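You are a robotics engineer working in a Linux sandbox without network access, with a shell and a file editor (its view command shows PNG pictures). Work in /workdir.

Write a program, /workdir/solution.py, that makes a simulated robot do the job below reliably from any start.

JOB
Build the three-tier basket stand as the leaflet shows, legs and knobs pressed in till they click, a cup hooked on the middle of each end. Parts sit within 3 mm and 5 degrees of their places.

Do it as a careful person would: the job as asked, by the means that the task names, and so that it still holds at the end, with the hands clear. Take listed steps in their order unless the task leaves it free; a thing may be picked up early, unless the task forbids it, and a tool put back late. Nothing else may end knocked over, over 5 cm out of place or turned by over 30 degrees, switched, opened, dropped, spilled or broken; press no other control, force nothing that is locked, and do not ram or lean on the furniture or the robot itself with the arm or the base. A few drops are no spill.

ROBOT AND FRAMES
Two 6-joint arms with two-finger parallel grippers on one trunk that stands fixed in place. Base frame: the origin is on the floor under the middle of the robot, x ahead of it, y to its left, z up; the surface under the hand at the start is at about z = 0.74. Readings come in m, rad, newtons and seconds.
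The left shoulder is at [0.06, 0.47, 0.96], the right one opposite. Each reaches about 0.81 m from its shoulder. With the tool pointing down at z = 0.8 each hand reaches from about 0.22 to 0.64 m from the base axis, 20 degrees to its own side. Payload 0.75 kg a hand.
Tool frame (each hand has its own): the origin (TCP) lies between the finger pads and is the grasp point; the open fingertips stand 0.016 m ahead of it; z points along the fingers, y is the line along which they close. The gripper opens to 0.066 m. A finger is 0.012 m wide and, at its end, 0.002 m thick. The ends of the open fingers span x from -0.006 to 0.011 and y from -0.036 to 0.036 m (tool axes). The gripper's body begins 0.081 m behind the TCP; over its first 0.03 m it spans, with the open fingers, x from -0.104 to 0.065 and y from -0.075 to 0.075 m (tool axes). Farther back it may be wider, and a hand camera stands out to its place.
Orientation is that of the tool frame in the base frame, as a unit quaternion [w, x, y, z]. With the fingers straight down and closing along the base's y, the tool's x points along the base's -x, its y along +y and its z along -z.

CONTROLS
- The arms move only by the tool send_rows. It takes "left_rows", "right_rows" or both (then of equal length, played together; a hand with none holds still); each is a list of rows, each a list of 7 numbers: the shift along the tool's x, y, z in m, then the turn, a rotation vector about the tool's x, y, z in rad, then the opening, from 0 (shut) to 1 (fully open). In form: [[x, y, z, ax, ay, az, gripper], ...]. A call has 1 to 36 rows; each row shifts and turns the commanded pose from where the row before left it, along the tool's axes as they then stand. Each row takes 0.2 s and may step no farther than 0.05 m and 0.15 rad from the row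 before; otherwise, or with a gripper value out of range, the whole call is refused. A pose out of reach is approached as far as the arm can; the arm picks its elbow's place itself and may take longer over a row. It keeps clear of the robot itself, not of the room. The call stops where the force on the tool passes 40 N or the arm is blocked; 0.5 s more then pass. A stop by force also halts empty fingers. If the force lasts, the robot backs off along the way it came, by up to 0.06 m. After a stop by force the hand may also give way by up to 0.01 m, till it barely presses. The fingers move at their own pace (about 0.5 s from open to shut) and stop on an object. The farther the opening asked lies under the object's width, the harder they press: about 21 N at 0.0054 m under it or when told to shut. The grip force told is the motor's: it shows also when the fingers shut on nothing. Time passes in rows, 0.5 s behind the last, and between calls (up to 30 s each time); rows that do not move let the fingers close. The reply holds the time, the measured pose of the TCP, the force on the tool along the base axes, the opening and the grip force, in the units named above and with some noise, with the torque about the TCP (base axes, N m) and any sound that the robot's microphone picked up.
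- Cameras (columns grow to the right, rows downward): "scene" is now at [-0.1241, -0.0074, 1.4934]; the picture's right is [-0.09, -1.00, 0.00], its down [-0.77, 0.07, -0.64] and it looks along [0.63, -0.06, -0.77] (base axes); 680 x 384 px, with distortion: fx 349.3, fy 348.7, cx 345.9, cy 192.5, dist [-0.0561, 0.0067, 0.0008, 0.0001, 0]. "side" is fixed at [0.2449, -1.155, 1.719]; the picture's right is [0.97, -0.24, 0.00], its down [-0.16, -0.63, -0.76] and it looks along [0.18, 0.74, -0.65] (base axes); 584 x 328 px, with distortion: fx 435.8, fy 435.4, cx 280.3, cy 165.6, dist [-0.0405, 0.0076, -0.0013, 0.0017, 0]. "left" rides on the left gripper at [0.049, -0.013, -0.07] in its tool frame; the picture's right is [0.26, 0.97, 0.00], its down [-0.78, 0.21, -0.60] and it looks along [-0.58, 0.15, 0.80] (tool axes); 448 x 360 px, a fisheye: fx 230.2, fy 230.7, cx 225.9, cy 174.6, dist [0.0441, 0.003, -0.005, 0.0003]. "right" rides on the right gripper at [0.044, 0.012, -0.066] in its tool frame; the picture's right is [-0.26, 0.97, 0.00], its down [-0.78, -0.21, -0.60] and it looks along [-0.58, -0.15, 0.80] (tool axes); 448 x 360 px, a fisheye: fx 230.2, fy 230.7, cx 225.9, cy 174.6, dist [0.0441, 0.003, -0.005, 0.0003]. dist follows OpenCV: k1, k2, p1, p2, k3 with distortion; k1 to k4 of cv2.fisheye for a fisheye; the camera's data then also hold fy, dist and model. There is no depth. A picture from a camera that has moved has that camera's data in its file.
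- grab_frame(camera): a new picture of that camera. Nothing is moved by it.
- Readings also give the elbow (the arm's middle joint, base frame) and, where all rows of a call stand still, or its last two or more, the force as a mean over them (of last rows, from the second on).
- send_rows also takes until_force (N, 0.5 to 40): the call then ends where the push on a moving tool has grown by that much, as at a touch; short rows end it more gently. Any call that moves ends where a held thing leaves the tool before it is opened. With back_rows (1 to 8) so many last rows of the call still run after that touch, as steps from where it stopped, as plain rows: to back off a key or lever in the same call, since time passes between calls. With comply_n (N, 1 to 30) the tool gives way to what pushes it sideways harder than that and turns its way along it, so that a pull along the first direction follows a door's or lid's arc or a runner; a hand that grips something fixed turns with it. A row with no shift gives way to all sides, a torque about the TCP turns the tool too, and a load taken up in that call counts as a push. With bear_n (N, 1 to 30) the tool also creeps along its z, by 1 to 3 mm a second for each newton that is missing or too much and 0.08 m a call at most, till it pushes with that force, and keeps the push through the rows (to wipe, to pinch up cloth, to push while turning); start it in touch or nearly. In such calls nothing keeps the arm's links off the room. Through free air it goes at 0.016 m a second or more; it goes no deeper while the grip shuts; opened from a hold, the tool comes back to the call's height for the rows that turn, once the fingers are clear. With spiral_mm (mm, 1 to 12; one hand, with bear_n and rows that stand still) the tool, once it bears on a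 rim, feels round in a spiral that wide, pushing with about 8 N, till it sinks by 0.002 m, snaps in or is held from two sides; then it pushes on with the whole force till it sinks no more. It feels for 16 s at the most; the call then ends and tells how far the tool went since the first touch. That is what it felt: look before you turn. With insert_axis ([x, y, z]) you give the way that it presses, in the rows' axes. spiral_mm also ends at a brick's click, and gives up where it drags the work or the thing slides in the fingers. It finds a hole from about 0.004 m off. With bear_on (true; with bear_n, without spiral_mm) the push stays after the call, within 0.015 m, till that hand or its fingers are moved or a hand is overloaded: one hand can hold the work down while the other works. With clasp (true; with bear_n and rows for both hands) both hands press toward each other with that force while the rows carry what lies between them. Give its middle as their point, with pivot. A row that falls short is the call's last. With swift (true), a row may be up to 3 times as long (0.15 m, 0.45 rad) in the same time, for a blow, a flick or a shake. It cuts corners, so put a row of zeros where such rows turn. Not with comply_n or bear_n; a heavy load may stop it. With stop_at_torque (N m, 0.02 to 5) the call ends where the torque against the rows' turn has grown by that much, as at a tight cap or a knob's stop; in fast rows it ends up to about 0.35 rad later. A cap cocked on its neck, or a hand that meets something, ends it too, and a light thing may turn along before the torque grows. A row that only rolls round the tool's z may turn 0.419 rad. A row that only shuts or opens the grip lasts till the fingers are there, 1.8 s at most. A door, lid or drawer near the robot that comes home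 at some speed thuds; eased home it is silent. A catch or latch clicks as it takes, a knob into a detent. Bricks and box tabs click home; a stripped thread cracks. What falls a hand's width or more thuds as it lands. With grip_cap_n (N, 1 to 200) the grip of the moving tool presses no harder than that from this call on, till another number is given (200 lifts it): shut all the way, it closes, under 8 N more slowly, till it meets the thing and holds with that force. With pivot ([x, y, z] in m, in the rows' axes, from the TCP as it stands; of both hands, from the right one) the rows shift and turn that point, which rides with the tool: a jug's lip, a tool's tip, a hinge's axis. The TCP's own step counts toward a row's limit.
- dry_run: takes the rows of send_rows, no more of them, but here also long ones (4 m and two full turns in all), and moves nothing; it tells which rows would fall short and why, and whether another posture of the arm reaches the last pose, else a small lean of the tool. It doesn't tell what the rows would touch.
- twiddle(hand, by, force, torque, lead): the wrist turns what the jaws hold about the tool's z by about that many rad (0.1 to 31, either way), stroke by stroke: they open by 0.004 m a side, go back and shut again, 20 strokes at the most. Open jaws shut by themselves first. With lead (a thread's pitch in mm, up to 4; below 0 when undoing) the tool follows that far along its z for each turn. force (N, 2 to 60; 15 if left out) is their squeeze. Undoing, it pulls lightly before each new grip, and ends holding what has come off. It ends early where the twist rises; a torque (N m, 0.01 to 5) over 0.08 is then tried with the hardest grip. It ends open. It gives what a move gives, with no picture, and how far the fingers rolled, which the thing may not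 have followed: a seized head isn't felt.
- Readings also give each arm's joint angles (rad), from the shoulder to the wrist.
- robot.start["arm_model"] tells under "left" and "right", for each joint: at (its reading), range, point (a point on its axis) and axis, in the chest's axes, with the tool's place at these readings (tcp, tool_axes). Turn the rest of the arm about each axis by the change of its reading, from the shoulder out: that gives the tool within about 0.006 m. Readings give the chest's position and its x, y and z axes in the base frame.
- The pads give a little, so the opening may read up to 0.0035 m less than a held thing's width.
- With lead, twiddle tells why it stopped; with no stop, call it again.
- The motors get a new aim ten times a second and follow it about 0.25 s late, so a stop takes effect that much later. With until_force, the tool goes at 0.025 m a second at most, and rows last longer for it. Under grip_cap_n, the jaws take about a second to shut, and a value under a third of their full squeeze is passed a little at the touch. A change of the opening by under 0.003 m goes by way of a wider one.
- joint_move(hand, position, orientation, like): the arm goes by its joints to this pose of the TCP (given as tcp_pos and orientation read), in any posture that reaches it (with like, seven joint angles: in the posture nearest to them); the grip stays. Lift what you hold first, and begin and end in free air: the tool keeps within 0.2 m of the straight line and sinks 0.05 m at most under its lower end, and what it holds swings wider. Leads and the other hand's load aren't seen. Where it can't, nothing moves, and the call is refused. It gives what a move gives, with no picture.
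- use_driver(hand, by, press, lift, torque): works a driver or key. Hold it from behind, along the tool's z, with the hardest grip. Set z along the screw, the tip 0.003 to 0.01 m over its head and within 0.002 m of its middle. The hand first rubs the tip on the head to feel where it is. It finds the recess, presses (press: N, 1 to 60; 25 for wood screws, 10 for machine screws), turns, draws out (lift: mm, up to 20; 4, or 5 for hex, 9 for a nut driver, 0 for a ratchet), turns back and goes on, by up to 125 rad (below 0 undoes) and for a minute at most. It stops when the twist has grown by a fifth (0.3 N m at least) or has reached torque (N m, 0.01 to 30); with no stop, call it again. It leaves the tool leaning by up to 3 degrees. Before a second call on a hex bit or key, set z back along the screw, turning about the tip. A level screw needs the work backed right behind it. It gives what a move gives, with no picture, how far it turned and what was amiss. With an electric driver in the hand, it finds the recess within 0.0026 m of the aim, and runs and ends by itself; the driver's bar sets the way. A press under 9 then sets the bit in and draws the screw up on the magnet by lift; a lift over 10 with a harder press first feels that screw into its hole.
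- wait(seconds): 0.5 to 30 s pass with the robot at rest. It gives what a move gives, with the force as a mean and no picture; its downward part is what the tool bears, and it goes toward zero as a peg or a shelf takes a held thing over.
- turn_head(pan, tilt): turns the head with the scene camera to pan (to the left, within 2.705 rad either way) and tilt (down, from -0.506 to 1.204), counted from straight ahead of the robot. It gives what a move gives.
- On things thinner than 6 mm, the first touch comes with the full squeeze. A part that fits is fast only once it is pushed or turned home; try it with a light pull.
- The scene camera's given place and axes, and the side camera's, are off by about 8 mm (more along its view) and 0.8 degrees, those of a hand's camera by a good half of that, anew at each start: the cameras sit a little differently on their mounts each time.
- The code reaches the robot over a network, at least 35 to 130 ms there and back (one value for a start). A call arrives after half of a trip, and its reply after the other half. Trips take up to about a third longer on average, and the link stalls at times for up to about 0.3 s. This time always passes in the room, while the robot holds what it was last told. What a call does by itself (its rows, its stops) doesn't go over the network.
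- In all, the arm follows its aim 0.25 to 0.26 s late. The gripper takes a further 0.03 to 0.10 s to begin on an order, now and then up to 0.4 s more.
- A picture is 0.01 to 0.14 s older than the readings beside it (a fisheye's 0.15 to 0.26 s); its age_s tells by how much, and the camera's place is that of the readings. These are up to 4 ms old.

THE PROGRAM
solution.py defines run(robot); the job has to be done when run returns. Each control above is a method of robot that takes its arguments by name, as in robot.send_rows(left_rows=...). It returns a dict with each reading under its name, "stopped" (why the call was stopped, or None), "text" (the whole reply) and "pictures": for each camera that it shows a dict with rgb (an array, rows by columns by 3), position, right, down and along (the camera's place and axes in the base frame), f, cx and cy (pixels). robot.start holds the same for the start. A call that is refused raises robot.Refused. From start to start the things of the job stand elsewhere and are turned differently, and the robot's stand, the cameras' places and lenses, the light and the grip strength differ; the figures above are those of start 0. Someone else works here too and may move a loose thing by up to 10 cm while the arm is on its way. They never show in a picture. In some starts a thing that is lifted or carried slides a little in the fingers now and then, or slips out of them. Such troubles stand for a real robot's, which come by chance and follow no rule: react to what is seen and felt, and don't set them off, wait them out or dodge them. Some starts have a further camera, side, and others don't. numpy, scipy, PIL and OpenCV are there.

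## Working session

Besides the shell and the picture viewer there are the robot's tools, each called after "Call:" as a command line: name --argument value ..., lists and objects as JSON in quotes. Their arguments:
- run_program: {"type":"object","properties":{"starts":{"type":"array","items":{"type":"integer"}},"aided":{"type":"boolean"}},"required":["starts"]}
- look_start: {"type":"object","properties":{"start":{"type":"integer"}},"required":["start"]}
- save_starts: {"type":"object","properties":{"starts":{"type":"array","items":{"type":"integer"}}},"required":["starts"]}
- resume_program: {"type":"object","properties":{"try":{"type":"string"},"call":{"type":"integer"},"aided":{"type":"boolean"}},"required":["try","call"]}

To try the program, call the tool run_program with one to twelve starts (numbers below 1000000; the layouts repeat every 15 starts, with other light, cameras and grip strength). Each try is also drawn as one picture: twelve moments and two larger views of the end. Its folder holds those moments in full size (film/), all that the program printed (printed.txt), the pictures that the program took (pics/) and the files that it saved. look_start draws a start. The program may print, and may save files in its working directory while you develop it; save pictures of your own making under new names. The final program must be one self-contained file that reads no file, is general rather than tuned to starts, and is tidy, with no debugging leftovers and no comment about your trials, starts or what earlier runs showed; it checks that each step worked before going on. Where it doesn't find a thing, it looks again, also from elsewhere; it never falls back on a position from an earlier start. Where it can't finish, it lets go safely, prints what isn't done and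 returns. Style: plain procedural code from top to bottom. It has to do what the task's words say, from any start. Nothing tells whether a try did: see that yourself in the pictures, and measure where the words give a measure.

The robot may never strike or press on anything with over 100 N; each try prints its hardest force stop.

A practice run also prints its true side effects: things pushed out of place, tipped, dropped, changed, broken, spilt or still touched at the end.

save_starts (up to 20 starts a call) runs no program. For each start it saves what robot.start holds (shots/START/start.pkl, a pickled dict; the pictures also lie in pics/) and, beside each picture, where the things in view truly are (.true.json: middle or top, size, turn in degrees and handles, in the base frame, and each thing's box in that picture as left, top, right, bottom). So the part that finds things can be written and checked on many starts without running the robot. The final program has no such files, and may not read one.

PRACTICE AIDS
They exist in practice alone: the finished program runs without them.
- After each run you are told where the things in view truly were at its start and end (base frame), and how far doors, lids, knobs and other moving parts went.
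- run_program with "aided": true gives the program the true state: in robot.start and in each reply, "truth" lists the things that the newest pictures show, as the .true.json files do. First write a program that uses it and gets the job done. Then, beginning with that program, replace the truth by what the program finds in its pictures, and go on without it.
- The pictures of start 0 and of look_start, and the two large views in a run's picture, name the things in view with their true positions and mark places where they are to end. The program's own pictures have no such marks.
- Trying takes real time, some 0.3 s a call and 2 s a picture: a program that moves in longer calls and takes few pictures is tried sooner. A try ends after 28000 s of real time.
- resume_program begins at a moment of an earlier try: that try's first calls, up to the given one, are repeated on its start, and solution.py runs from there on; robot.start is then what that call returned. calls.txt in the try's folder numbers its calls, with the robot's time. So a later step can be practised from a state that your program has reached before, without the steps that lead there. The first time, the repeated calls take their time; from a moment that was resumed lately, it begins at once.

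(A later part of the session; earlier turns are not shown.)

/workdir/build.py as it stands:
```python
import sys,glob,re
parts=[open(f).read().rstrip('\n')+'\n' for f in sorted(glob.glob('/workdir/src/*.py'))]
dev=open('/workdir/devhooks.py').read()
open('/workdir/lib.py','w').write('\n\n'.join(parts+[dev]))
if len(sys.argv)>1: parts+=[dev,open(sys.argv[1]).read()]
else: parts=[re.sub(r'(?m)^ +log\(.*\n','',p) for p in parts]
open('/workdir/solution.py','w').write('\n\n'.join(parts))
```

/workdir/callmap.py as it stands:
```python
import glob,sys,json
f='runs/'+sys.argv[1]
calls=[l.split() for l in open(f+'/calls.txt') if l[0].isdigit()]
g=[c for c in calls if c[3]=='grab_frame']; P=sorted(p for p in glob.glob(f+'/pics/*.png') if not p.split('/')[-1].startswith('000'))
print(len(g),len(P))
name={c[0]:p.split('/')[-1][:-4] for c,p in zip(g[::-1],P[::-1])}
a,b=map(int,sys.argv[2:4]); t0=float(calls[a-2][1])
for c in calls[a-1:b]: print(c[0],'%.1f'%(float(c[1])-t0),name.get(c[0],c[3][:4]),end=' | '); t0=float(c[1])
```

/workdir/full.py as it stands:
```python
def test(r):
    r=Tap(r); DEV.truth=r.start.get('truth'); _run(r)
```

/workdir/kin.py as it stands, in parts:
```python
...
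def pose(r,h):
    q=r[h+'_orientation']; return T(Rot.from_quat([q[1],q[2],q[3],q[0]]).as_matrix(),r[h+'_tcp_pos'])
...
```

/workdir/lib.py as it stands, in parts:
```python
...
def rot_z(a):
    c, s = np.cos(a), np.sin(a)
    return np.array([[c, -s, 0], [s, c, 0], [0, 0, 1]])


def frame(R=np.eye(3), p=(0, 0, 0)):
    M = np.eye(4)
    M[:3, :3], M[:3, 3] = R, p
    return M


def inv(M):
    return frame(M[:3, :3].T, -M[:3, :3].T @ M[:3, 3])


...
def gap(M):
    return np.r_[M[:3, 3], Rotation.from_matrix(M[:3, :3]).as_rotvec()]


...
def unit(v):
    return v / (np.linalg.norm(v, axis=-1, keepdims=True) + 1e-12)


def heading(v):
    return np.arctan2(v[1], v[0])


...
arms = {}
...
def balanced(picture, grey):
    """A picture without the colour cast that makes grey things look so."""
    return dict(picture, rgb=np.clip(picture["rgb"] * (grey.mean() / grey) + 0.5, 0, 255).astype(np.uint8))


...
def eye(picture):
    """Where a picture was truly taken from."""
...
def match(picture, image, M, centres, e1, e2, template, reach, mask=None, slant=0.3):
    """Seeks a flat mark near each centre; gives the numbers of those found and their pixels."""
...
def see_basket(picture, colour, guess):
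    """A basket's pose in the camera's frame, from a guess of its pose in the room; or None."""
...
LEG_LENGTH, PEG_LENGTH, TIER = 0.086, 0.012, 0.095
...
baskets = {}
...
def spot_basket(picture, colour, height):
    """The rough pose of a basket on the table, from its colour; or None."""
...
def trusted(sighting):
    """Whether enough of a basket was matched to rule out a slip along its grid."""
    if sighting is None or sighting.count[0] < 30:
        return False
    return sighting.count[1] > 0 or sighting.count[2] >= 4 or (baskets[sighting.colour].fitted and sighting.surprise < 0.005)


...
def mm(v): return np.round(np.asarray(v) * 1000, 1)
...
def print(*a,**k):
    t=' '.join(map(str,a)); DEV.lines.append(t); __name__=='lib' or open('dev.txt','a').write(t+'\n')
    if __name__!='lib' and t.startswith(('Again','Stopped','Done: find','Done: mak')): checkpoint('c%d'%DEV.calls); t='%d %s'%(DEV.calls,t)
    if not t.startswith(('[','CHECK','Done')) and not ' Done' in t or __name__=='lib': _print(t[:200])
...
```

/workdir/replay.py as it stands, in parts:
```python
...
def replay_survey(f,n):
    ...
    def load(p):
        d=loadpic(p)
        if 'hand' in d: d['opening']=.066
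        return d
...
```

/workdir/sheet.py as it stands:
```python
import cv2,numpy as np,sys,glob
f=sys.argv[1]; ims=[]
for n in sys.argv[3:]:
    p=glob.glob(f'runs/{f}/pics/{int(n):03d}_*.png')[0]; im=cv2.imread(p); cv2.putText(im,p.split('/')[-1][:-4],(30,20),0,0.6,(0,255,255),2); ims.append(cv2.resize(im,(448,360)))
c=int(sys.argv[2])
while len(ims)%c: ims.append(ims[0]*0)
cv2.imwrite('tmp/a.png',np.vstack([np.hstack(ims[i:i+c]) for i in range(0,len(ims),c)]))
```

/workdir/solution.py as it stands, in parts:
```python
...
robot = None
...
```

View /workdir/tmp/a.png

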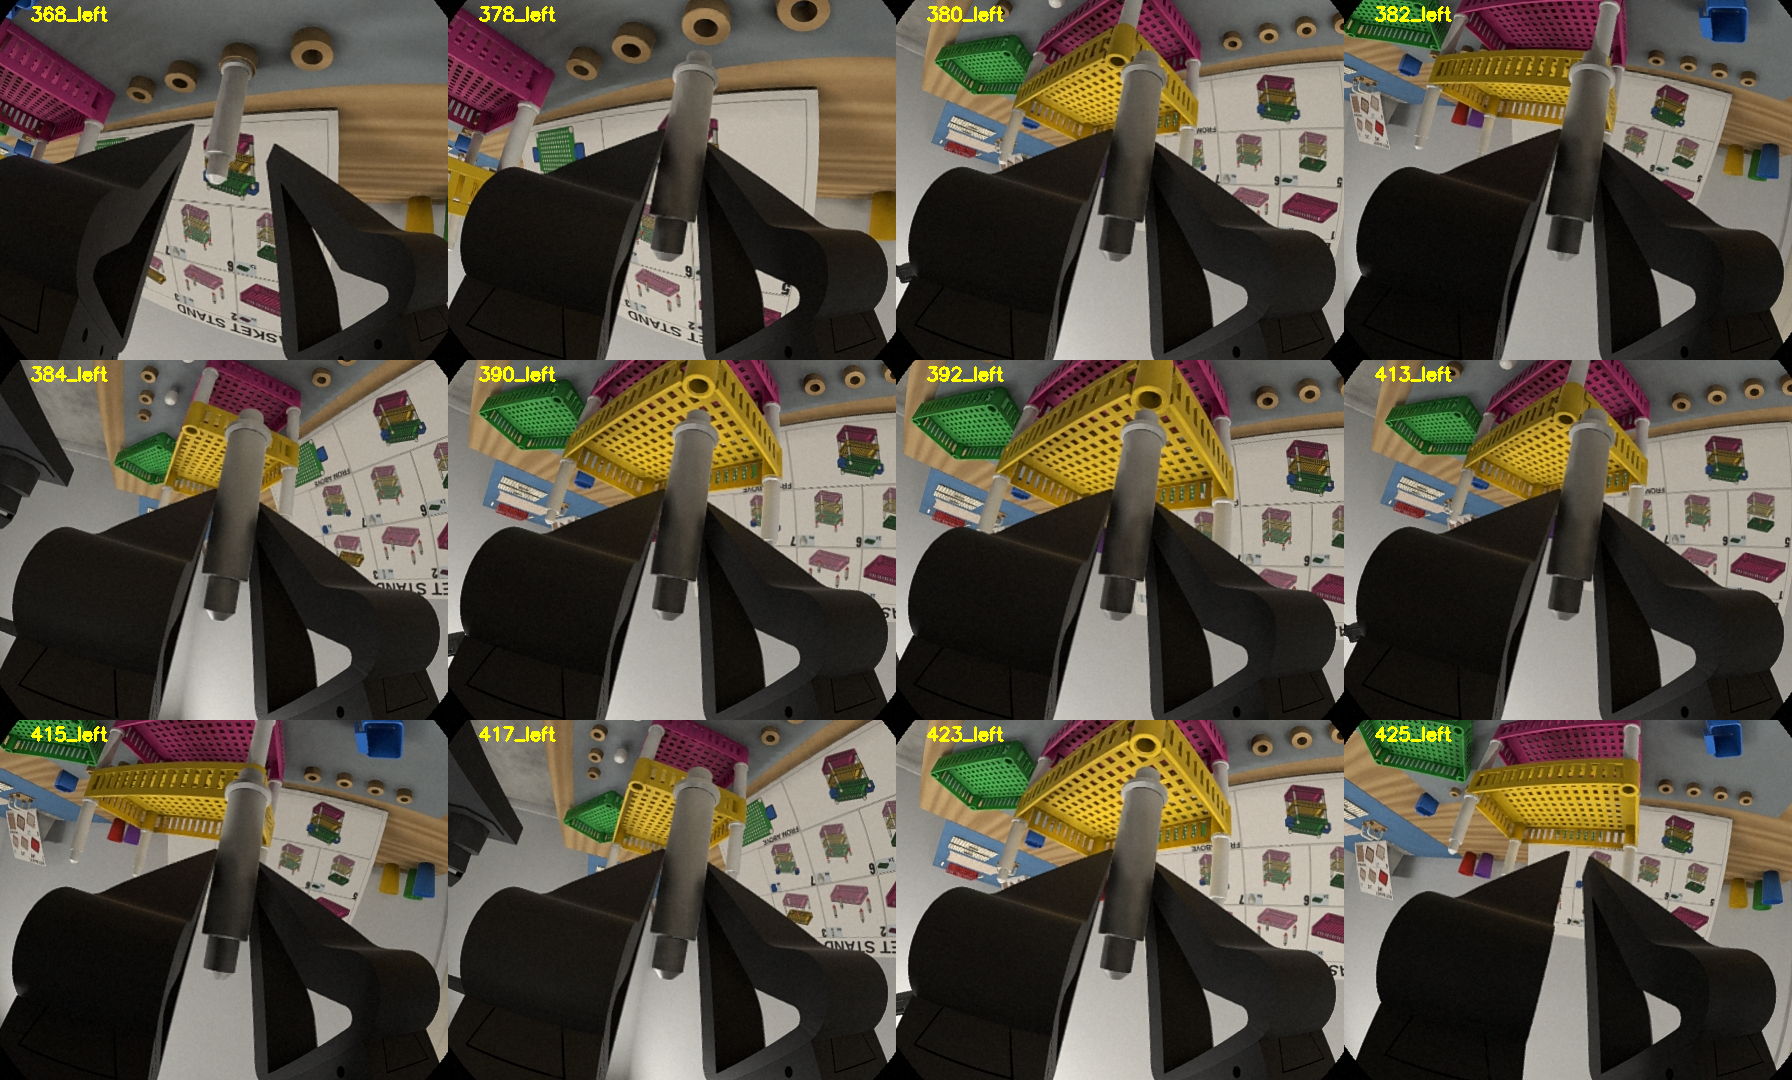

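```bash
cd /workdir && cat replay.py; cat src/c_vision.py; ls shots | wc -l
```

```text
from off import *
import lib as L
def replay_survey(f,n):
    S=pickle.load(open(f'shots/{n}/start.pkl','rb')); L.reset_command=lambda a:None; begin(SimpleNamespace(start=S))
    P=sorted(p for p in glob.glob(f+'/pics/*.png') if not p.split('/')[-1].startswith('000'))
    def load(p):
        d=loadpic(p)
        if 'hand' in d: d['opening']=.066
        return d
    scenes=[load(p) for p in P if 'scene' in p]
    first={h:[p for p in P if h in p and int(p.split('/')[-1][:3])<89] for h in arms}
    L.park=lambda a:None; L.go_to=lambda a,M:True; L.varied_views=lambda *a:[]; L.tour=lambda a,c:list(first[a.name])
    L.find_basket=lambda c,h:next((M for M in (spot_basket(s,c,h) for s in scenes) if M is not None),None)
    L.snap=lambda a:load(first[a.name].pop(0)); L.search=lambda *a:print('SEARCH')
    find_everything(None); return load
if __name__=='__main__':
    f='runs/058_start116'; load=replay_survey(f,116)
    k=min((p for p in parts if p.kind=='knob'),key=lambda p:np.linalg.norm(p.pose[:2,3]-[.301,.102])); print('survey',mm(k.pose[:3,3]),bench.top)
    for p in parts:
        if p.kind=='knob': print(mm(p.pose[:3,3]))
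    pic=balanced(load(f+'/pics/416_left.png'),arms['left'].grey); pic['opening']=.0374; old=k.pose
    pose = best_shift([pic], 'knob', old, known(k), level_steps(0.012, 0.001))[1]
    pose = refine([pic], 'knob', pose, known(k), [0.003, 0.003, 0.0004] + [1e-5]*3, reaches=(4, 3, 2)); print('old',mm(pose[:3,3]))
    relocate(pic,k); print('new',mm(k.pose[:3,3]))
    p2=balanced(load('runs/059_start116/pics/425_left.png'),arms['left'].grey); p2['opening']=.0374
    both=refine([pic,p2],'knob',k.pose,known(k),[.006]*3+[1e-5]*3,reaches=(6,4,3,2)); print('both',mm(both[:3,3]),agreement([pic,p2],'knob',[both],known(k)))
    T=true_pose(arms['left'],p2['q']); print('in tool',mm(app(inv(T)@both,.0197*EZ)-FINGERTIP))
# ---------------------------------------------------------------- pictures

def project(lens, P):
    x, y, z = np.moveaxis(np.asarray(P, float), -1, 0)
    k = lens["dist"]
    if lens["model"] == "fisheye":
        r = np.hypot(x, y) + 1e-12
        t = np.arctan2(r, z)
        t2 = t * t
        s = t * (1 + t2 * (k[0] + t2 * (k[1] + t2 * (k[2] + t2 * k[3])))) / r
        u, v = x * s, y * s
    else:
        a, b = x / z, y / z
        r2 = a * a + b * b
        s = 1 + r2 * (k[0] + r2 * (k[1] + r2 * k[4]))
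        u = a * s + 2 * k[2] * a * b + k[3] * (r2 + 2 * a * a)
        v = b * s + k[2] * (r2 + 2 * b * b) + 2 * k[3] * a * b
    return np.stack([lens["f"] * u + lens["cx"], lens["fy"] * v + lens["cy"]], -1)


def pixels(image, uv):
    """The image's values at fractional pixels."""
    flat = np.asarray(uv, np.float32).reshape(-1, 2)
    grid = np.pad(flat, ((0, -len(flat) % 256), (0, 0))).reshape(-1, 256, 2)
    out = cv2.remap(image, grid, None, cv2.INTER_LINEAR, borderMode=cv2.BORDER_REPLICATE)
    return out.reshape((-1,) + image.shape[2:])[:len(flat)].reshape(np.shape(uv)[:-1] + image.shape[2:])


def in_picture(picture, P, margin=6):
    uv = project(picture, P)
    height, width = picture["rgb"].shape[:2]
    return (P[..., 2] > 0.01) & np.all((uv > margin) & (uv < [width - margin, height - margin]), -1)


def paint(picture, colour):
    """How strongly each pixel has a basket's colour."""
    r, g, b = np.moveaxis(picture["rgb"].astype(np.float32), 2, 0)
    return np.maximum(0, {"pink": np.minimum(r - g, 2.6 * (b - g) + 12), "yellow": np.minimum(r, g) - 1.55 * b,
                          "green": g - np.maximum(r, b)}[colour])


def grab(camera):
    return listen(robot.grab_frame(camera=camera))["pictures"][camera]


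def balanced(picture, grey):
    """A picture without the colour cast that makes grey things look so."""
    return dict(picture, rgb=np.clip(picture["rgb"] * (grey.mean() / grey) + 0.5, 0, 255).astype(np.uint8))


def snap(arm):
    """A picture of the hand's camera, with the joint readings that belong to it."""
    picture = balanced(grab(arm.name), arm.grey)
    picture.update(hand=arm.name, q=ik(arm, camera_frame(picture) @ inv(arm.stated_mount)), opening=arm.opening)
    return picture


def eye(picture):
    """Where a picture was truly taken from."""
    if "eye" in picture:
        return picture["eye"]
    if "hand" not in picture:
        return camera_frame(picture)
    arm = arms[picture["hand"]]
    return true_pose(arm, picture["q"]) @ arm.mount


def edge_normals(lens, M, P, D):
    """Pixels of edge points P that run along D, and the normals of the edges there."""
    uv = project(lens, app(M, P))
    along = unit(project(lens, app(M, P + D * 1e-4)) - uv)
    return uv, np.stack([-along[..., 1], along[..., 0]], -1)


def parabola_top(a, b, c):
    return np.clip(0.5 * (a - c) / (a - 2 * b + c - 1e-9), -1, 1)


def steepest(image, uv, n, reach):
    """How far along n the image rises most, and by how much."""
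    s = np.arange(-reach - 1.5, reach + 1.6, 0.5)
    A = pixels(image, uv[:, None] + s[:, None] * n[:, None])
    rise = (A[:, 4:] - A[:, :-4] + A[:, 3:-1] - A[:, 1:-3]) / 3
    m, i = np.arange(len(uv)), rise[:, 1:-1].argmax(1) + 1
    return s[2:-2][i] + 0.5 * parabola_top(rise[m, i - 1], rise[m, i], rise[m, i + 1]), rise[m, i]


# ---------------------------------------------------------------- seeing baskets

RIM = 0.035
HALF = np.array([0.1005, 0.0705])
TUBES = np.array([[a * 0.091, b * 0.061, RIM] for a in (-1, 1) for b in (-1, 1)])
GRID, GRID_PITCH, GRID_HEIGHT = np.array([13, 10]), np.array([0.012263, 0.013026]), 0.0044
WALL = np.array([0.0986, 0.0686])
SLOT_ROWS = [(s * WALL[0] * EX + 0.0177 * EZ + np.outer(np.arange(8) - 3.5, 0.01102 * EY), EY) for s in (-1, 1)] + \
            [(s * WALL[1] * EY + 0.0177 * EZ + np.outer(np.arange(13) - 6, 0.01137 * EX), EX) for s in (-1, 1)]
PATCH_STEP = 0.0006


def patch_grid(w, h):
    return np.meshgrid(np.arange(-w, w + 1) * PATCH_STEP, np.arange(-h, h + 1) * PATCH_STEP)


def stencil(w, h, distance):
    image = np.clip(distance(*patch_grid(w, h)) / PATCH_STEP + 0.5, 0, 1)
    return cv2.GaussianBlur(image.astype(np.float32), (0, 0), 1.1)


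HOLE_STENCIL = stencil(10, 10, lambda x, y: np.maximum(abs(x), abs(y)) - 0.0031)
SLOT_STENCIL = stencil(9, 22, lambda x, y: np.maximum(abs(x) - 0.0027, abs(y) - 0.009))
TUBE_STENCIL = stencil(15, 15, lambda x, y: np.hypot(x, y) - 0.006)
TUBE_MASK = (np.hypot(*patch_grid(15, 15)) < 0.0085).astype(np.float32)


def floor_holes(extra=0):
    cells = np.mgrid[-extra:GRID[0] + extra, -extra:GRID[1] + extra].reshape(2, -1).T
    return cells, np.c_[(cells - (GRID - 1) / 2) * GRID_PITCH, np.full(len(cells), GRID_HEIGHT)]


def match(picture, image, M, centres, e1, e2, template, reach, mask=None, slant=0.3):
    """Seeks a flat mark near each centre; gives the numbers of those found and their pixels."""
    view = unit(inv(M)[:3, 3] - centres)
    tried = np.flatnonzero(in_picture(picture, app(M, centres)) & (abs(view @ np.cross(e1, e2)) > slant))
    if not len(tried):
        return tried, np.zeros((0, 2))
    x, y = patch_grid(template.shape[1] // 2 + reach, template.shape[0] // 2 + reach)
    spread = (x[..., None] * e1 + y[..., None] * e2) @ M[:3, :3].T
    patches = pixels(image, project(picture, app(M, centres[tried])[:, None, None] + spread))
    score = cv2.matchTemplate(patches.reshape(-1, x.shape[1]), template, cv2.TM_CCOEFF_NORMED, mask=mask)
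    k = 2 * reach + 1
    score = np.pad(np.nan_to_num(score, posinf=0, neginf=0), ((0, template.shape[0] - 1), (0, 0)))
    score = score.reshape(len(tried), -1, k)[:, :k]
    m = np.arange(len(tried))
    j, i = np.unravel_index(score.reshape(len(tried), -1).argmax(1), (k, k))
    good = (np.minimum(i, j) > 0) & (np.maximum(i, j) < k - 1) & (score[m, j, i] > 0.72) & (patches.std((1, 2)) > 2.5)
    m, i, j = m[good], i[good], j[good]
    a = i - reach + parabola_top(score[m, j, i - 1], score[m, j, i], score[m, j, i + 1])
    b = j - reach + parabola_top(score[m, j - 1, i], score[m, j, i], score[m, j + 1, i])
    found = centres[tried[m]] + PATCH_STEP * (a[:, None] * e1 + b[:, None] * e2)
    return tried[m], project(picture, app(M, found))


def basket_marks(picture, image, M, reach):
    """Floor holes (kind 0), tube mouths (1) and wall slots (2): places, pixels and kinds."""
    sets = [(floor_holes()[1], EX, EY, HOLE_STENCIL, reach, None, 0.3), (TUBES, EX, EY, TUBE_STENCIL, reach + 1, TUBE_MASK, 0.3)]
    sets += [(centres, along, EZ, SLOT_STENCIL, reach, None, 0.5) for centres, along in SLOT_ROWS]
    found = [match(picture, image, M, *s) for s in sets]
    return (np.vstack([s[0][i] for s, (i, _) in zip(sets, found)]), np.vstack([uv for _, uv in found]),
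            np.concatenate([np.full(len(i), min(n, 2)) for n, (i, _) in enumerate(found)]))


def pose_from_marks(picture, M, P, uv, sigma, soft=2.5, loose=(0.03,) * 3 + (0.1,) * 3):
    x, cov, r = fit(lambda x: ((project(picture, app(M @ shift(x), P)) - uv) / sigma).ravel(), np.zeros(6), loose, soft=soft)
    return M @ shift(x), cov, np.hypot(*r.reshape(-1, 2).T) < 3


def lock_on(picture, image, guess):
    """From a rough pose: grows a match of the floor's grid, then finds where the grid begins."""
    cells, holes = floor_holes(4)
    seeds = []
    for phase in itertools.product((0, 0.5), repeat=2):
        trial = guess @ frame(p=[*(phase * GRID_PITCH), 0])
        found = holes[match(picture, image, trial, holes, EX, EY, HOLE_STENCIL, 7)[0]]
        if len(found) >= 8:
            company = (np.linalg.norm(found[:, None] - found, axis=2) < 0.02).sum(1)
            merit = company - 10 * np.linalg.norm(found - found.mean(0), axis=1)
            seeds.append((merit.max(), trial, found[merit.argmax()]))
    if not seeds:
        return None
    _, M, seed = max(seeds, key=lambda s: s[0])
    for radius in (0.02, 0.035, 0.06, 0.2):
        near = np.flatnonzero(np.linalg.norm(holes - seed, axis=1) < radius)
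        i, uv = match(picture, image, M, holes[near], EX, EY, HOLE_STENCIL, 7 if radius < 0.05 else 5)
        if len(i) < 4:
            return None
        M, _, good = pose_from_marks(picture, M, holes[near[i]], uv, 0.35, soft=7)
    got = cells[near[i[good]]]
    shifts = np.mgrid[-4:5, -4:5].reshape(2, -1).T
    votes = np.array([np.all((got >= d) & (got < d + GRID), 1).sum() for d in shifts])
    trials = []
    for d, vote in zip(shifts, votes):
        if vote >= votes.max() - 2:
            trial = M @ frame(p=[*(d * GRID_PITCH), 0])
            kind = basket_marks(picture, image, trial, 3)[2]
            doubt = 4 * np.tanh((apart(trial, guess) / 0.012) ** 2)
            trials.append((vote + 6 * (kind == 1).sum() + 0.5 * (kind == 2).sum() - doubt, trial))
    return max(trials, key=lambda t: t[0])[1]


def see_basket(picture, colour, guess):
    """A basket's pose in the camera's frame, from a guess of its pose in the room; or None."""
    image = paint(picture, colour)
    M = lock_on(picture, image, inv(eye(picture)) @ guess)
    if M is None:
        return None
    for reach in (5, 3):
        P, uv, kind = basket_marks(picture, image, M, reach)
        if len(P) < 10:
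            return None
        M, cov, good = pose_from_marks(picture, M, P, uv, np.array([0.35, 0.3, 0.8])[kind, None])
    count = [int((good & (kind == k)).sum()) for k in range(3)]
    return SimpleNamespace(picture=picture, colour=colour, pose=M, cov=cov, count=count, surprise=apart(eye(picture) @ M, guess))
116
```

Call:
save_starts --starts '[144,145,137,146,140,141,127]'

```text
shots/144: start.pkl, pics/000_scene.true.json, pics/000_right.true.json, pics/000_left.true.json, pics/000_side.true.json
shots/145: start.pkl, pics/000_scene.true.json, pics/000_right.true.json, pics/000_left.true.json, pics/000_side.true.json
shots/137: start.pkl, pics/000_scene.true.json, pics/000_right.true.json, pics/000_left.true.json, pics/000_side.true.json
shots/146: start.pkl, pics/000_scene.true.json, pics/000_right.true.json, pics/000_left.true.json, pics/000_side.true.json
shots/140: start.pkl, pics/000_scene.true.json, pics/000_right.true.json, pics/000_left.true.json, pics/000_side.true.json
shots/141: start.pkl, pics/000_scene.true.json, pics/000_right.true.json, pics/000_left.true.json, pics/000_side.true.json
shots/127: start.pkl, pics/000_scene.true.json, pics/000_right.true.json, pics/000_left.true.json, pics/000_side.true.json
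```

```bash
cd /workdir && python3 build.py full.py && cat > t_144.py <<'E'
from replay import *
f='runs/064_start144'; load=replay_survey(f,144)
print('pink',mm(baskets['pink'].pose[:3,3]),np.degrees(heading(baskets['pink'].pose[:3,0])))
G=frame(rot_z(np.radians(91)),[.5465,-.157,baskets['pink'].pose[2,3]+TIER])
baskets['yellow'].fitted=True
for p in sorted(glob.glob(f+'/pics/*.png')):
    n=int(p.split('/')[-1][:3])
    if n<260 or n>426 or 'scene' in p: continue
    pic=load(p); pic=balanced(pic,arms[pic['hand']].grey)
    s=see_basket(pic,'yellow',G)
    print(p[-13:],None if s is None else (s.count,mm(gap(inv(G)@eye(pic)@s.pose)),trusted(s)), 'dist %.2f'%np.linalg.norm(eye(pic)[:3,3]-G[:3,3]),'slant %.2f'%unit(eye(pic)[:3,3]-G[:3,3])[2])
print(mm(spot_basket(load(f+'/pics/388_scene.png'),'yellow',G[2,3])[:3,3]))
E
python3 t_144.py 2>&1 | grep -v found
```

```text
pink [ 553.5 -164.5  747.8] 89.68206809008414
269_right.png ([49, 0, 1], array([ -5.1,  -6.2,   2.1,  -1.9,  -1.7, -16.5]), np.False_) dist 0.14 slant 0.66
274_right.png ([112, 1, 15], array([ -6.8,  -6. ,  -0.1,  -2.2,   1.5, -21.7]), True) dist 0.21 slant 0.94
277_right.png None dist 0.18 slant 0.27
288_right.png None dist 0.19 slant 0.15
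290_right.png ([97, 2, 14], array([ -6.1,  -5.6,  -0.8,  -6.3,  -0.5, -20.3]), True) dist 0.21 slant 0.83
292_right.png ([44, 2, 1], array([ -5.3,  -6.7,  -0.7, -15.5,  -5. , -21.5]), True) dist 0.18 slant 0.80
/310_left.png None dist 0.41 slant -0.05
/320_left.png None dist 0.36 slant -0.03
/322_left.png ([61, 1, 17], array([ -6.3,  -5.7,  -0.2,   1.5,   4.7, -20.4]), True) dist 0.26 slant 0.58
/324_left.png None dist 0.18 slant 0.55
339_right.png None dist 0.29 slant 0.16
348_right.png None dist 0.29 slant 0.10
351_right.png ([79, 2, 7], array([ -6. ,  -5.9,  -0.8,   4.3,  -5.2, -14.1]), True) dist 0.23 slant 0.85
353_right.png ([64, 1, 7], array([ -6.8,  -5.6,   0.8,  -3.7,  -0.5, -17.2]), True) dist 0.22 slant 0.66
/368_left.png None dist 0.30 slant 0.07
/378_left.png None dist 0.27 slant 0.06
/380_left.png ([12, 0, 9], array([ -5.6,  -5. ,  -0.3,  -2.1,  -3.6, -14.7]), False) dist 0.29 slant 0.52
/382_left.png None dist 0.28 slant 0.37
/384_left.png ([17, 1, 3], array([  4.7,  -4.4,   6. ,  10.8, -13.7, -24.7]), False) dist 0.35 slant 0.52
/390_left.png ([46, 1, 13], array([ -6.1,  -5.3,   0. ,  -0.5,   0.8, -17.2]), True) dist 0.24 slant 0.59
/392_left.png ([47, 0, 11], array([ -6.1,  -5.3,   0.7,  -2.8,   2.4, -15. ]), True) dist 0.22 slant 0.57
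/413_left.png ([14, 0, 10], array([-5.1, -3.3, -0.6,  2.9, -1.4, -5.8]), False) dist 0.29 slant 0.52
/415_left.png None dist 0.28 slant 0.38
/417_left.png ([16, 1, 0], array([-1.8, -3.6, -1.3,  5. , -8.9,  1.8]), False) dist 0.35 slant 0.52
/423_left.png ([43, 1, 13], array([-4.9, -3.4, -0.2,  3.4,  0.9, -2.5]), True) dist 0.25 slant 0.59
/425_left.png ([54, 1, 11], array([-5.3, -2.7, -0.9, 10.4,  1.3, -3.8]), True) dist 0.31 slant 0.58
[ 542.5 -162.5  842.8]
```

```bash
cd /workdir && cat > probe.py <<'E'
def run(robot):
    s = robot.start
    for h in ("left", "right"):
        print(h, "force", s.get(h + "_force"), "tcp", s.get(h + "_tcp_pos"), s.get(h + "_orientation"), "open", s.get(h + "_opening"))
    seen = {}
    for c in ("left", "right", "scene"):
        r = robot.grab_frame(camera=c)
        for t in r.get("truth") or []:
            if t["centre"][2] > 0.85:
                seen[str(t["centre"])] = t
    for t in seen.values():
        print({k: v for k, v in t.items() if k not in ("box", "boxes")})
E
cp probe.py solution.py; for r in 137 146; do python3 callmap.py 064_start$r 225 400 | tr '|' '\n' | awk '{printf "%s%s ", ($3=="send"? $1":"$2 : "["$1" "$3"]"), ""}'; echo; done
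```

```text
[126 ] 225:0.9 226:1.0 227:1.2 228:1.0 229:0.9 230:1.4 231:2.4 [232 265_left] 233:4.0 [234 268_left] 235:2.7 [236 270_left] 237:1.3 238:2.0 239:1.0 240:1.2 241:0.9 242:1.2 243:1.0 244:4.2 245:1.2 246:1.1 247:1.0 248:1.8 249:2.4 250:4.7 251:1.3 252:3.5 [253 288_right] 254:2.0 255:0.9 256:1.0 257:1.0 258:1.0 259:1.1 260:1.4 261:2.4 [262 298_right] 263:4.4 [264 300_right] 265:2.8 [266 302_right] 267:2.1 268:1.1 269:1.2 270:1.2 271:1.0 272:3.1 273:1.0 274:1.0 275:3.8 276:1.0 277:1.1 278:4.2 279:1.0 280:1.0 281:1.1 282:2.0 283:2.7 [284 321_right] 285:2.8 [286 323_right] 287:2.1 288:1.2 289:0.9 290:1.2 291:1.0 292:0.9 293:1.0 294:1.2 295:1.2 296:1.3 297:2.2 298:3.7 299:3.8 [300 338_left] 301:2.1 302:0.9 303:1.2 304:1.0 305:1.2 306:1.1 307:1.4 308:2.4 [309 348_left] 310:3.2 [311 350_left] 312:1.7 [313 352_left] 314:1.3 315:1.2 316:1.1 317:1.2 318:1.2 319:1.9 320:1.0 321:1.4 322:1.2 323:1.3 324:2.2 325:4.4 326:3.5 [327 367_right] 328:2.0 329:1.0 330:1.1 331:1.2 332:1.0 333:1.1 334:1.4 335:2.4 [336 376_right] 337:4.0 [338 378_right] 339:2.6 [340 380_right] 341:1.3 342:1.0 343:0.9 344:1.0 345:1.0 346:0.9 347:1.0 348:1.0 349:1.2 350:1.8 351:2.1 352:1.7 353:3.1 [354 395_right] 355:1.8 356:4.3 [357 398_right] 358:2.4 [359 400_right] 360:2.2 361:0.9 362:1.2 363:1.2 364:1.2 365:0.9 366:1.4 367:2.4 [368 409_right] 369:5.6 [370 412_right] 371:2.2 372:1.1 373:1.2 374:1.0 375:1.0 376:1.1 377:1.0 378:1.0 379:3.2 380:1.1 381:1.0 382:1.0 [383 425_right] 384:1.2 385:1.8 386:2.2 387:3.2 [388 430_right] 389:3.9 390:1.2 391:4.7 [392 435_left] 393:1.4 394:4.7 [395 438_left] 396:2.7 [397 440_left] 398:4.5 [399 442_left] 400:2.7 [ ] 
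[108 ] 225:1.2 226:1.2 227:1.1 228:1.4 229:2.4 [230 263_left] 231:4.4 [232 265_left] 233:2.7 [234 267_left] 235:2.1 236:2.0 237:0.9 238:1.0 239:1.0 240:1.1 241:4.8 242:1.0 243:1.2 244:1.1 245:2.0 246:1.4 247:2.3 248:4.7 249:1.5 250:3.5 [251 286_right] 252:2.1 253:0.9 254:1.0 255:1.2 256:1.2 257:1.0 258:1.0 259:1.4 260:2.4 [261 296_right] 262:4.4 [263 299_right] 264:2.8 [265 301_right] 266:2.2 267:0.9 268:1.0 269:1.0 270:0.9 271:1.0 272:1.0 273:1.1 274:1.2 275:1.4 276:2.2 277:3.6 278:3.9 [279 316_left] 280:2.1 281:0.9 282:1.2 283:1.0 284:1.1 285:1.2 286:1.2 287:1.4 288:2.1 [289 326_left] 290:3.8 [291 328_left] 292:2.6 [293 330_left] 294:1.3 295:1.9 296:1.0 297:1.0 298:1.2 299:0.9 300:1.2 301:4.0 302:1.0 303:1.2 304:4.3 305:1.0 306:1.2 307:4.6 308:0.9 309:1.2 310:2.0 311:1.9 312:2.5 [313 352_left] 314:3.2 [315 354_left] 316:3.5 [317 356_left] 318:1.3 319:1.0 320:0.9 321:1.2 322:1.2 323:3.9 324:1.2 325:1.0 326:1.0 327:1.1 328:1.2 329:2.2 330:2.2 331:4.4 332:3.5 [333 373_right] 334:2.0 335:1.1 336:1.1 337:1.2 338:1.0 339:0.9 340:1.4 341:2.4 [342 382_right] 343:4.3 [344 384_right] 345:2.7 [346 387_right] 347:2.1 348:1.3 349:1.1 350:1.0 351:1.2 352:1.0 353:0.9 354:1.0 355:1.4 356:2.2 357:1.7 358:3.1 [359 400_right] 360:2.1 361:3.7 [362 403_right] 363:5.8 [364 406_right] 365:2.2 366:0.9 367:1.2 368:1.3 369:1.1 370:1.2 371:1.0 372:1.3 373:2.4 [374 416_right] 375:8.4 376:0.8 [377 419_right] 378:2.2 379:1.1 380:1.2 381:1.2 382:1.0 383:1.1 384:3.6 385:1.2 386:1.2 387:1.9 [388 431_right] 389:1.3 390:1.4 391:2.2 392:3.2 [393 436_right] 394:4.3 395:1.2 396:5.7 [397 440_left] 398:2.0 399:1.0 400:1.2 [ ] 
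```

Call:
resume_program --try "064_start144" --call 358 --aided true

```text
start 144: the program ran to its end; ended at 579 s after 3 calls; force stops 0; side effects: tr leg2 is still touched; picture: runs/066_start144/film.png
truly, at the start (base frame, m): yellow tier basket middle [0.469, 0.213, 0.766], turned 104.0 degrees; green tier basket middle [0.449, -0.404, 0.766], turned -124.0 degrees; hook-on cup middle [0.639, -0.572, 0.765], turned 105.0 degrees; hook-on cup middle [0.483, 0.038, 0.771], turned 110.0 degrees; push-in leg middle [0.615, -0.015, 0.793], turned -90.0 degrees; push-in leg middle [0.615, 0.032, 0.793], turned -90.0 degrees; push-in leg middle [0.615, 0.079, 0.793], turned -90.0 degrees; push-in leg middle [0.615, 0.126, 0.793], turned -90.0 degrees; push-in leg middle [0.615, -0.305, 0.793], turned -90.0 degrees; push-in leg middle [0.615, -0.352, 0.793], turned -90.0 degrees; push-in leg middle [0.615, -0.399, 0.793], turned -90.0 degrees; push-in leg middle [0.615, -0.446, 0.793], turned -90.0 degrees; corner knob middle [0.448, -0.156, 0.764], turned 0.0 degrees; corner knob middle [0.369, -0.01, 0.764], turned 167.0 degrees; corner knob middle [0.35, 0.056, 0.755], turned 147.0 degrees; corner knob middle [0.454, -0.064, 0.764], turned -144.0 degrees
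truly, at the end (base frame, m): yellow tier basket middle [0.549, -0.158, 0.862], turned 91.0 degrees; green tier basket middle [0.449, -0.404, 0.766], turned -124.0 degrees; hook-on cup middle [0.637, -0.568, 0.762], turned 103.0 degrees; hook-on cup middle [0.483, 0.038, 0.771], turned 110.0 degrees; push-in leg middle [0.608, -0.067, 0.815], turned -69.0 degrees; push-in leg middle [0.487, -0.068, 0.815], turned -151.0 degrees; push-in leg middle [0.488, -0.069, 0.92], turned -105.0 degrees; push-in leg middle [0.608, -0.067, 0.91], turned -70.0 degrees; push-in leg middle [0.489, -0.249, 0.815], turned -78.0 degrees; push-in leg middle [0.61, -0.248, 0.815], turned -149.0 degrees; push-in leg middle [0.61, -0.248, 0.91], turned -10.0 degrees; push-in leg middle [0.489, -0.249, 0.91], turned -59.0 degrees; corner knob middle [0.448, -0.156, 0.764], turned 0.0 degrees; corner knob middle [0.369, -0.01, 0.764], turned 167.0 degrees; corner knob middle [0.35, 0.056, 0.755], turned 147.0 degrees; corner knob middle [0.454, -0.064, 0.764], turned -144.0 degrees
left force [5.8, -6.9, 0.2] tcp [0.4886, -0.0723, 0.9268] [0.309, 0.404, 0.853, -0.121] open 0.0146
right force [0.9, -0.5, -1.0] tcp [0.3234, -0.4367, 1.05] [0.002, -0.123, 0.991, 0.056] open 0.0344
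{'name': 'yellow tier basket', 'centre': [0.549, -0.158, 0.862], 'size': [0.201, 0.141, 0.035], 'yaw': 91.0, 'tilt': 0, 'foot_top_z': [0.844, 0.879]}
{'name': 'push-in leg', 'centre': [0.488, -0.069, 0.92], 'size': [0.02, 0.02, 0.086], 'yaw': -105.0, 'tilt': 0, 'foot_top_z': [0.877, 0.964]}
{'name': 'push-in leg', 'centre': [0.608, -0.067, 0.91], 'size': [0.02, 0.02, 0.086], 'yaw': -70.0, 'tilt': 0, 'foot_top_z': [0.867, 0.953]}
{'name': 'push-in leg', 'centre': [0.61, -0.248, 0.91], 'size': [0.02, 0.02, 0.086], 'yaw': -10.0, 'tilt': 0, 'foot_top_z': [0.867, 0.953]}
{'name': 'push-in leg', 'centre': [0.489, -0.249, 0.91], 'size': [0.02, 0.02, 0.086], 'yaw': -59.0, 'tilt': 0, 'foot_top_z': [0.867, 0.953]}
```

```bash
cd /workdir && cat > t_stir.py <<'E'
import glob,re,collections,sys
C=collections.Counter(); show=[]
for f in sorted(glob.glob('runs/05[0235]_*/dev.txt')):
    L=open(f).read().split('\n'); kind=None; block=[]
    for l in L:
        m=re.match(r'\[(\d+)\] (\w+) (.*)',l)
        if not m: continue
        if m[2]=='load': kind=m[3].split()[0]; block=[]
        if m[2]=='held': kind='basket'; block=[]
        if m[2] in('advance','stir'): block.append(l)
        if m[2]=='enter' and kind in('leg','knob'):
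            n=sum('stir' in b for b in block); z=float(re.match(r'\[\s*(\S+)\s+(\S+)\s+(\S+?)\s*\]',m[3])[3])
            C[kind,n,'in' if z<6 else 'MISS']+=1
            if n>1: show.append((f,kind,block,l))
for k in sorted(C): print(k,C[k])
for f,k,b,l in show[:9]:
    print(f,k); print('\n'.join('   '+x for x in b+[l]))
E
python3 t_stir.py
```

```text
('knob', 0, 'in') 139
('knob', 1, 'in') 17
('knob', 2, 'in') 3
('knob', 3, 'MISS') 3
('knob', 3, 'in') 1
('leg', 0, 'in') 232
('leg', 1, 'in') 82
('leg', 2, 'in') 6
('leg', 3, 'MISS') 1
('leg', 3, 'in') 1
runs/050_start51/dev.txt knob
   [458] advance [ 0.7 -0.3  1.8] F[ 5. -1.  1.]
   [459] advance [0.5 0.  5.4] F[6. 0. 2.]
   [460] stir [-1.4  0.3 -6.9] F[-4.  0. -1.]
   [461] advance [0.4 0.5 3.6] F[ 7. -1.  1.]
   [462] advance [0.9 0.2 4.2] F[7. 1. 2.]
   [463] stir [-1.3  1.6 -7.5] F[-6.  1. -1.]
   [464] advance [-0.3  1.8  0.7] F[ 6. -0.  1.]
   [474] advance [ 0.2 -0.1  0.1] F[ 1. -0.  2.]
   [475] advance [0.1 0.  0.5] F[ 1. -0.  2.]
   [476] advance [-1.2 -0.3 -1. ] F[-1. -1.  1.]
   [477] advance [-1.8 -0.5 -0.5] F[-2.  0.  2.]
   [464] enter [1.1 1.6 2.7] F[ 4.4 -4.3  0.7] set()
runs/050_start54/dev.txt leg
   [362] advance [ 0.   0.2 -1.3] F[-7.  0. -1.]
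   [363] advance [1.1 0.1 3.8] F[ 9.  0. -0.]
   [364] stir [-0.9  2.5 -3.3] F[-4.  0.  2.]
   [365] advance [0.7 1.  3.5] F[0. 0. 2.]
   [366] stir [-2.   1.9 -7.7] F[-8. -1. -0.]
   [367] advance [0.4 0.1 2.3] F[-2.  0.  1.]
   [368] advance [-0.3  1.1  0.9] F[0. 0. 1.]
   [383] advance [0.7 0.  0.6] F[1. 0. 1.]
   [384] advance [0.9 0.2 1. ] F[ 0. -0.  2.]
   [385] advance [-0.2  0.   0.5] F[-0. -1.  2.]
   [386] advance [-2.3  0.1 -1.5] F[-2. -0.  1.]
   [368] enter [0.5 0.9 2.9] F[ 0.4 -0.1  1.3] set()
runs/050_start57/dev.txt knob
   [399] advance [-0.4  0.  -0.3] F[9. 2. 0.]
   [400] advance [-0.1 -0.3 -2.7] F[-4. -1.  0.]
   [401] advance [-0.1 -0.7 -1.8] F[-2. -0. -3.]
   [402] advance [-0.1 -0.5 12. ] F[9. 2. 2.]
   [403] stir [-0.6  3.3  4.6] F[-8. -2. -2.]
   [404] advance [0.6 0.6 1.3] F[10.  2.  1.]
   [405] advance [0.8 0.8 4.7] F[ 2. -0.  1.]
   [406] stir [-1.6  3.3 -2.3] F[-8. -2. -1.]
   [407] advance [-0.3  0.5  5.4] F[10.  2.  1.]
   [408] stir [-0.2  2.6 -3.8] F[-8. -2. -2.]
   [409] advance [0.6 0.4 6.5] F[10.  2.  1.]
   [409] enter [-1.8  2.7 22.4] F[5.4 8.2 1.4] set()
runs/050_start57/dev.txt knob
   [419] advance [ 0.2 -0.3  1. ] F[6. 1. 1.]
   [420] advance [ 0.3  0.7 -6. ] F[-1. -0.  1.]
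   [421] advance [-1.3  0.4 -5.4] F[-2. -0. -2.]
   [422] advance [0.5 0.1 0.9] F[-3. -1. -2.]
   [423] advance [-0.4 -0.2  8.6] F[ 9.  2. -1.]
   [424] stir [-1.3  2.  -1.5] F[-8. -1. -1.]
   [425] advance [ 0.3 -0.2  1.1] F[9. 0. 2.]
   [426] advance [-0.1 -0.4  1. ] F[-1. -0. -1.]
   [427] advance [-0.5 -0.   4.2] F[-0.  0.  0.]
   [428] stir [-2.3  4.7 -1.8] F[-7. -2. -1.]
   [429] advance [-0.1  1.7 -0.2] F[6. 1. 0.]
   [430] advance [-0.3  2.2  2.3] F[ 0.  1. -1.]
   [431] advance [-1.4  2.3  3.5] F[-7. -1. -1.]
   [432] stir [-1.8  5.4 -1.8] F[-3. -0.  0.]
   [433] advance [-0.   1.9  1.8] F[1. 1. 0.]
   [434] advance [0.3 4.4 3.5] F[3. 2. 2.]
   [434] enter [-2.7  3.9  5.5] F[0.9 3.3 1.9] set()
runs/050_start59/dev.txt leg
   [274] advance [0.5 0.3 3.6] F[1. 0. 0.]
   [275] stir [-1.7  0.1 -3. ] F[-8.  1.  0.]
   [276] advance [0.9 0.4 8. ] F[ 8. -1.  0.]
   [277] stir [-1.   1.5 -2.4] F[-8.  0. -0.]
   [278] advance [0.6 1.  4.8] F[10. -0. -1.]
   [279] stir [-0.5  1.5 -2.7] F[-9.  0. -1.]
   [280] advance [0.8 0.2 6.1] F[10. -1. -1.]
   [280] enter [ 0.9  0.8 16.1] F[ 6.6 -7.2 -0.7] set()
runs/050_start59/dev.txt leg
   [289] advance [0.7 0.  2.2] F[ 1. -1.  1.]
   [290] advance [0.8 0.2 5. ] F[ 4. -1.  0.]
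   [291] stir [-1.7  0.3 -3.4] F[-8.  1.  2.]
   [292] advance [0.9 0.  3.9] F[ 4. -0.  4.]
   [293] stir [-2.1  1.4 -7.7] F[-9. -0. -0.]
   [294] advance [0.3 0.8 1.7] F[ 8.  0. -1.]
   [295] advance [0.3 1.3 2.6] F[8. 1. 0.]
   [306] advance [ 0.9 -0.1  0.9] F[1. 1. 2.]
   [307] advance [0.3 0.4 0.3] F[-0.  0.  2.]
   [308] advance [-0.9 -0.4 -0.2] F[-1.  0.  1.]
   [309] advance [-1.5 -0.5 -0.5] F[-5. -1.  2.]
   [295] enter [1.2 0.7 4.6] F[ 6.7 -4.7  0.4] set()
runs/052_start65/dev.txt leg
   [119] advance [-0.4  0.1 -1.1] F[-1. -0.  2.]
   [120] advance [-0.5  0.1 -0. ] F[-6. -0.  2.]
   [121] advance [-1.1 -0.2 -4.7] F[6. 1. 0.]
   [122] advance [-1.2  0.2  1.9] F[ 2.  1. -1.]
   [123] advance [1.  0.1 5.3] F[-2.  0.  0.]
   [124] stir [-1.9  0.7 -0.7] F[-7. -1. -0.]
   [125] advance [ 0.7 -0.3  3.9] F[-3. -0.  0.]
   [126] advance [0.5 0.1 6.4] F[-6. -0.  0.]
   [127] stir [-1.4  0.3 -0.4] F[-8. -1. -0.]
   [128] advance [ 0.9 -0.1  1. ] F[ 4. -0.  0.]
   [129] advance [0.5 0.  3.3] F[ 3. -0.  0.]
   [139] advance [-0.4 -0.8  0.7] F[-5. -0.  0.]
   [140] advance [ 1.  -0.4 -0.4] F[-3.  0.  1.]
   [141] advance [-2.5 -0.2 -2.9] F[-5.  0.  1.]
   [142] advance [1.3 0.3 2.1] F[ 1. -1.  1.]
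   [129] enter [ 0.8 -0.5  5.2] F[ 1.8 -1.8  0.3] set()
runs/052_start65/dev.txt leg
   [280] advance [ 0.4 -0.4  1.4] F[ 1. -1.  1.]
   [281] advance [ 0.6 -0.3  2.4] F[1. 0. 1.]
   [282] advance [ 0.5 -0.4  4. ] F[-4.  1.  3.]
   [283] stir [-2.1  0.2 -6.4] F[-4.  0.  0.]
   [284] advance [-0.9  0.2  1.9] F[-1. -0.  1.]
   [285] advance [0.7 0.  4.7] F[ 1. -0.  2.]
   [286] stir [-0.7 -0.7 -2.5] F[-6. -0.  2.]
   [287] advance [-0.  -0.1  2.1] F[5. 0. 0.]
   [298] advance [ 0.1 -0.5  0.5] F[-5. -0.  1.]
   [299] advance [ 0.6 -0.4 -0. ] F[-4.  1.  1.]
   [300] advance [ 0.4 -0.7  0.1] F[-4. -0.  2.]
   [301] advance [-1.3  0.5  0.4] F[-3. -0.  1.]
   [287] enter [-0.2 -0.2  4.2] F[3.7 2.8 0. ] set()
runs/052_start65/dev.txt knob
   [519] advance [ 0.5 -0.1  1.9] F[6. 1. 2.]
   [520] advance [ 0.1 -0.4  3. ] F[1. 0. 2.]
   [521] advance [ 0.5 -0.2  5. ] F[-0.  0.  2.]
   [522] stir [-1.3  1.6 -0.9] F[-5. -1. -0.]
   [523] advance [-0.3  0.5  2.4] F[-2. -0.  1.]
   [524] advance [-0.1 -0.3  1.7] F[-2. -1. -0.]
   [525] advance [ 0.  -0.2  4. ] F[0. 0. 1.]
   [526] stir [-0.9  2.7 -1.9] F[-6. -0. -1.]
   [527] advance [-0.1  0.8  1.1] F[1. 0. 0.]
   [528] advance [0.1 1.6 1.1] F[2. 1. 2.]
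   [542] advance [ 0.1 -0.5 -0.7] F[-6. -0.  0.]
   [543] advance [-0.5 -1.3 -0.6] F[-1. -0.  2.]
   [544] advance [ 0.4 -0.3 -0.2] F[-7. -0.  0.]
   [545] advance [ 1.4 -0.4  1.7] F[-7.  0.  1.]
   [528] enter [-1.   1.2  3.1] F[0.8 1.7 2.1] set()
```

```bash
cd /workdir; python3 callmap.py 064_start145 385 680 | tr '|' '\n' | awk '$3!="send" && $3!="" {printf "[%s %s] ", $1, $3} $3=="send" && $2>1.29 && $2<1.5 {printf "g%s ", $1}'; echo
```

```text
g393 g396 [398 443_left] g399 [401 446_left] [403 448_left] [405 450_left] [407 452_left] [409 454_left] [411 457_left] [414 460_left] g415 g422 g431 g433 [435 482_left] [437 484_left] [439 486_left] [441 488_left] [443 490_left] [445 492_left] [447 494_left] [449 497_left] [452 500_left] g453 [455 503_left] [457 505_left] [459 507_left] [461 509_left] [463 511_left] [465 513_left] [467 516_left] [469 518_left] [472 521_left] g479 [485 534_left] [487 536_left] [489 538_left] [491 540_left] [493 543_left] [495 545_left] [497 547_left] [499 549_left] [502 552_left] g511 g513 g515 [517 567_left] [519 570_left] [521 572_left] [523 574_left] [525 576_left] [527 578_left] [529 580_left] [532 583_left] g533 [535 586_left] [537 588_left] [539 590_left] [541 593_left] [543 595_left] [545 597_left] [547 599_left] [551 603_left] g552 [554 606_left] [556 608_left] [558 610_left] [560 612_left] [562 615_left] [564 617_left] [566 619_left] [569 622_left] g570 g576 [578 631_left] [580 633_left] [582 635_left] g591 [595 649_right] g602 [604 658_right] [606 660_right] [608 662_right] g619 [622 677_right] g629 [631 686_right] [633 688_right] [635 690_right] [649 704_right] [652 707_right] g659 [661 716_right] [663 719_right] g670 [673 729_right] 
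```

View /workdir/runs/064_start145/film.png

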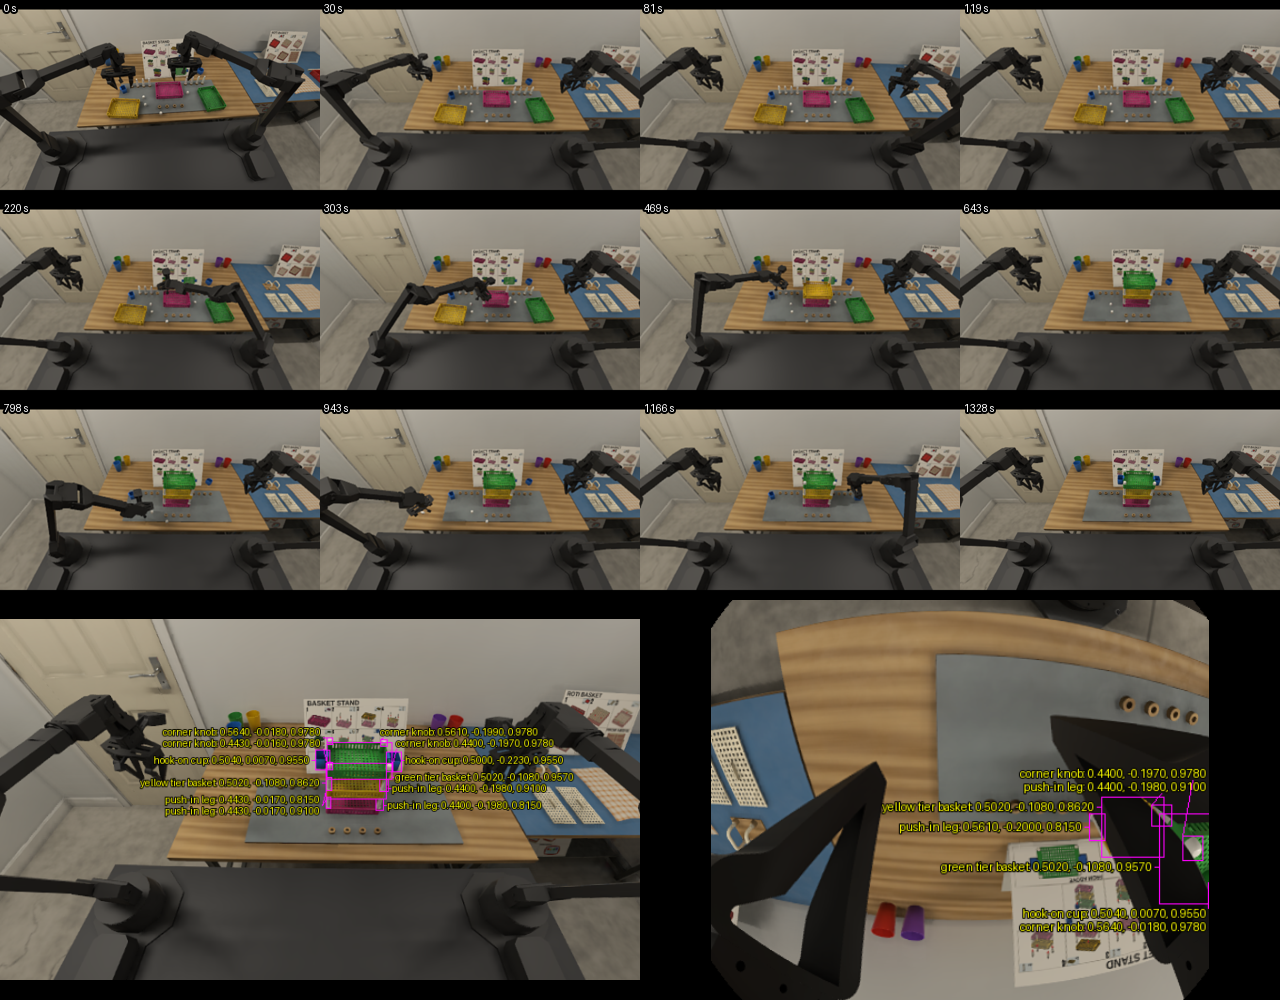

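```bash
cd /workdir && python3 sheet.py 064_start145 4 443 446 457 460 482 497 500 518 521 534 549 552 567 583 603 622
```

```text
(no output)
```

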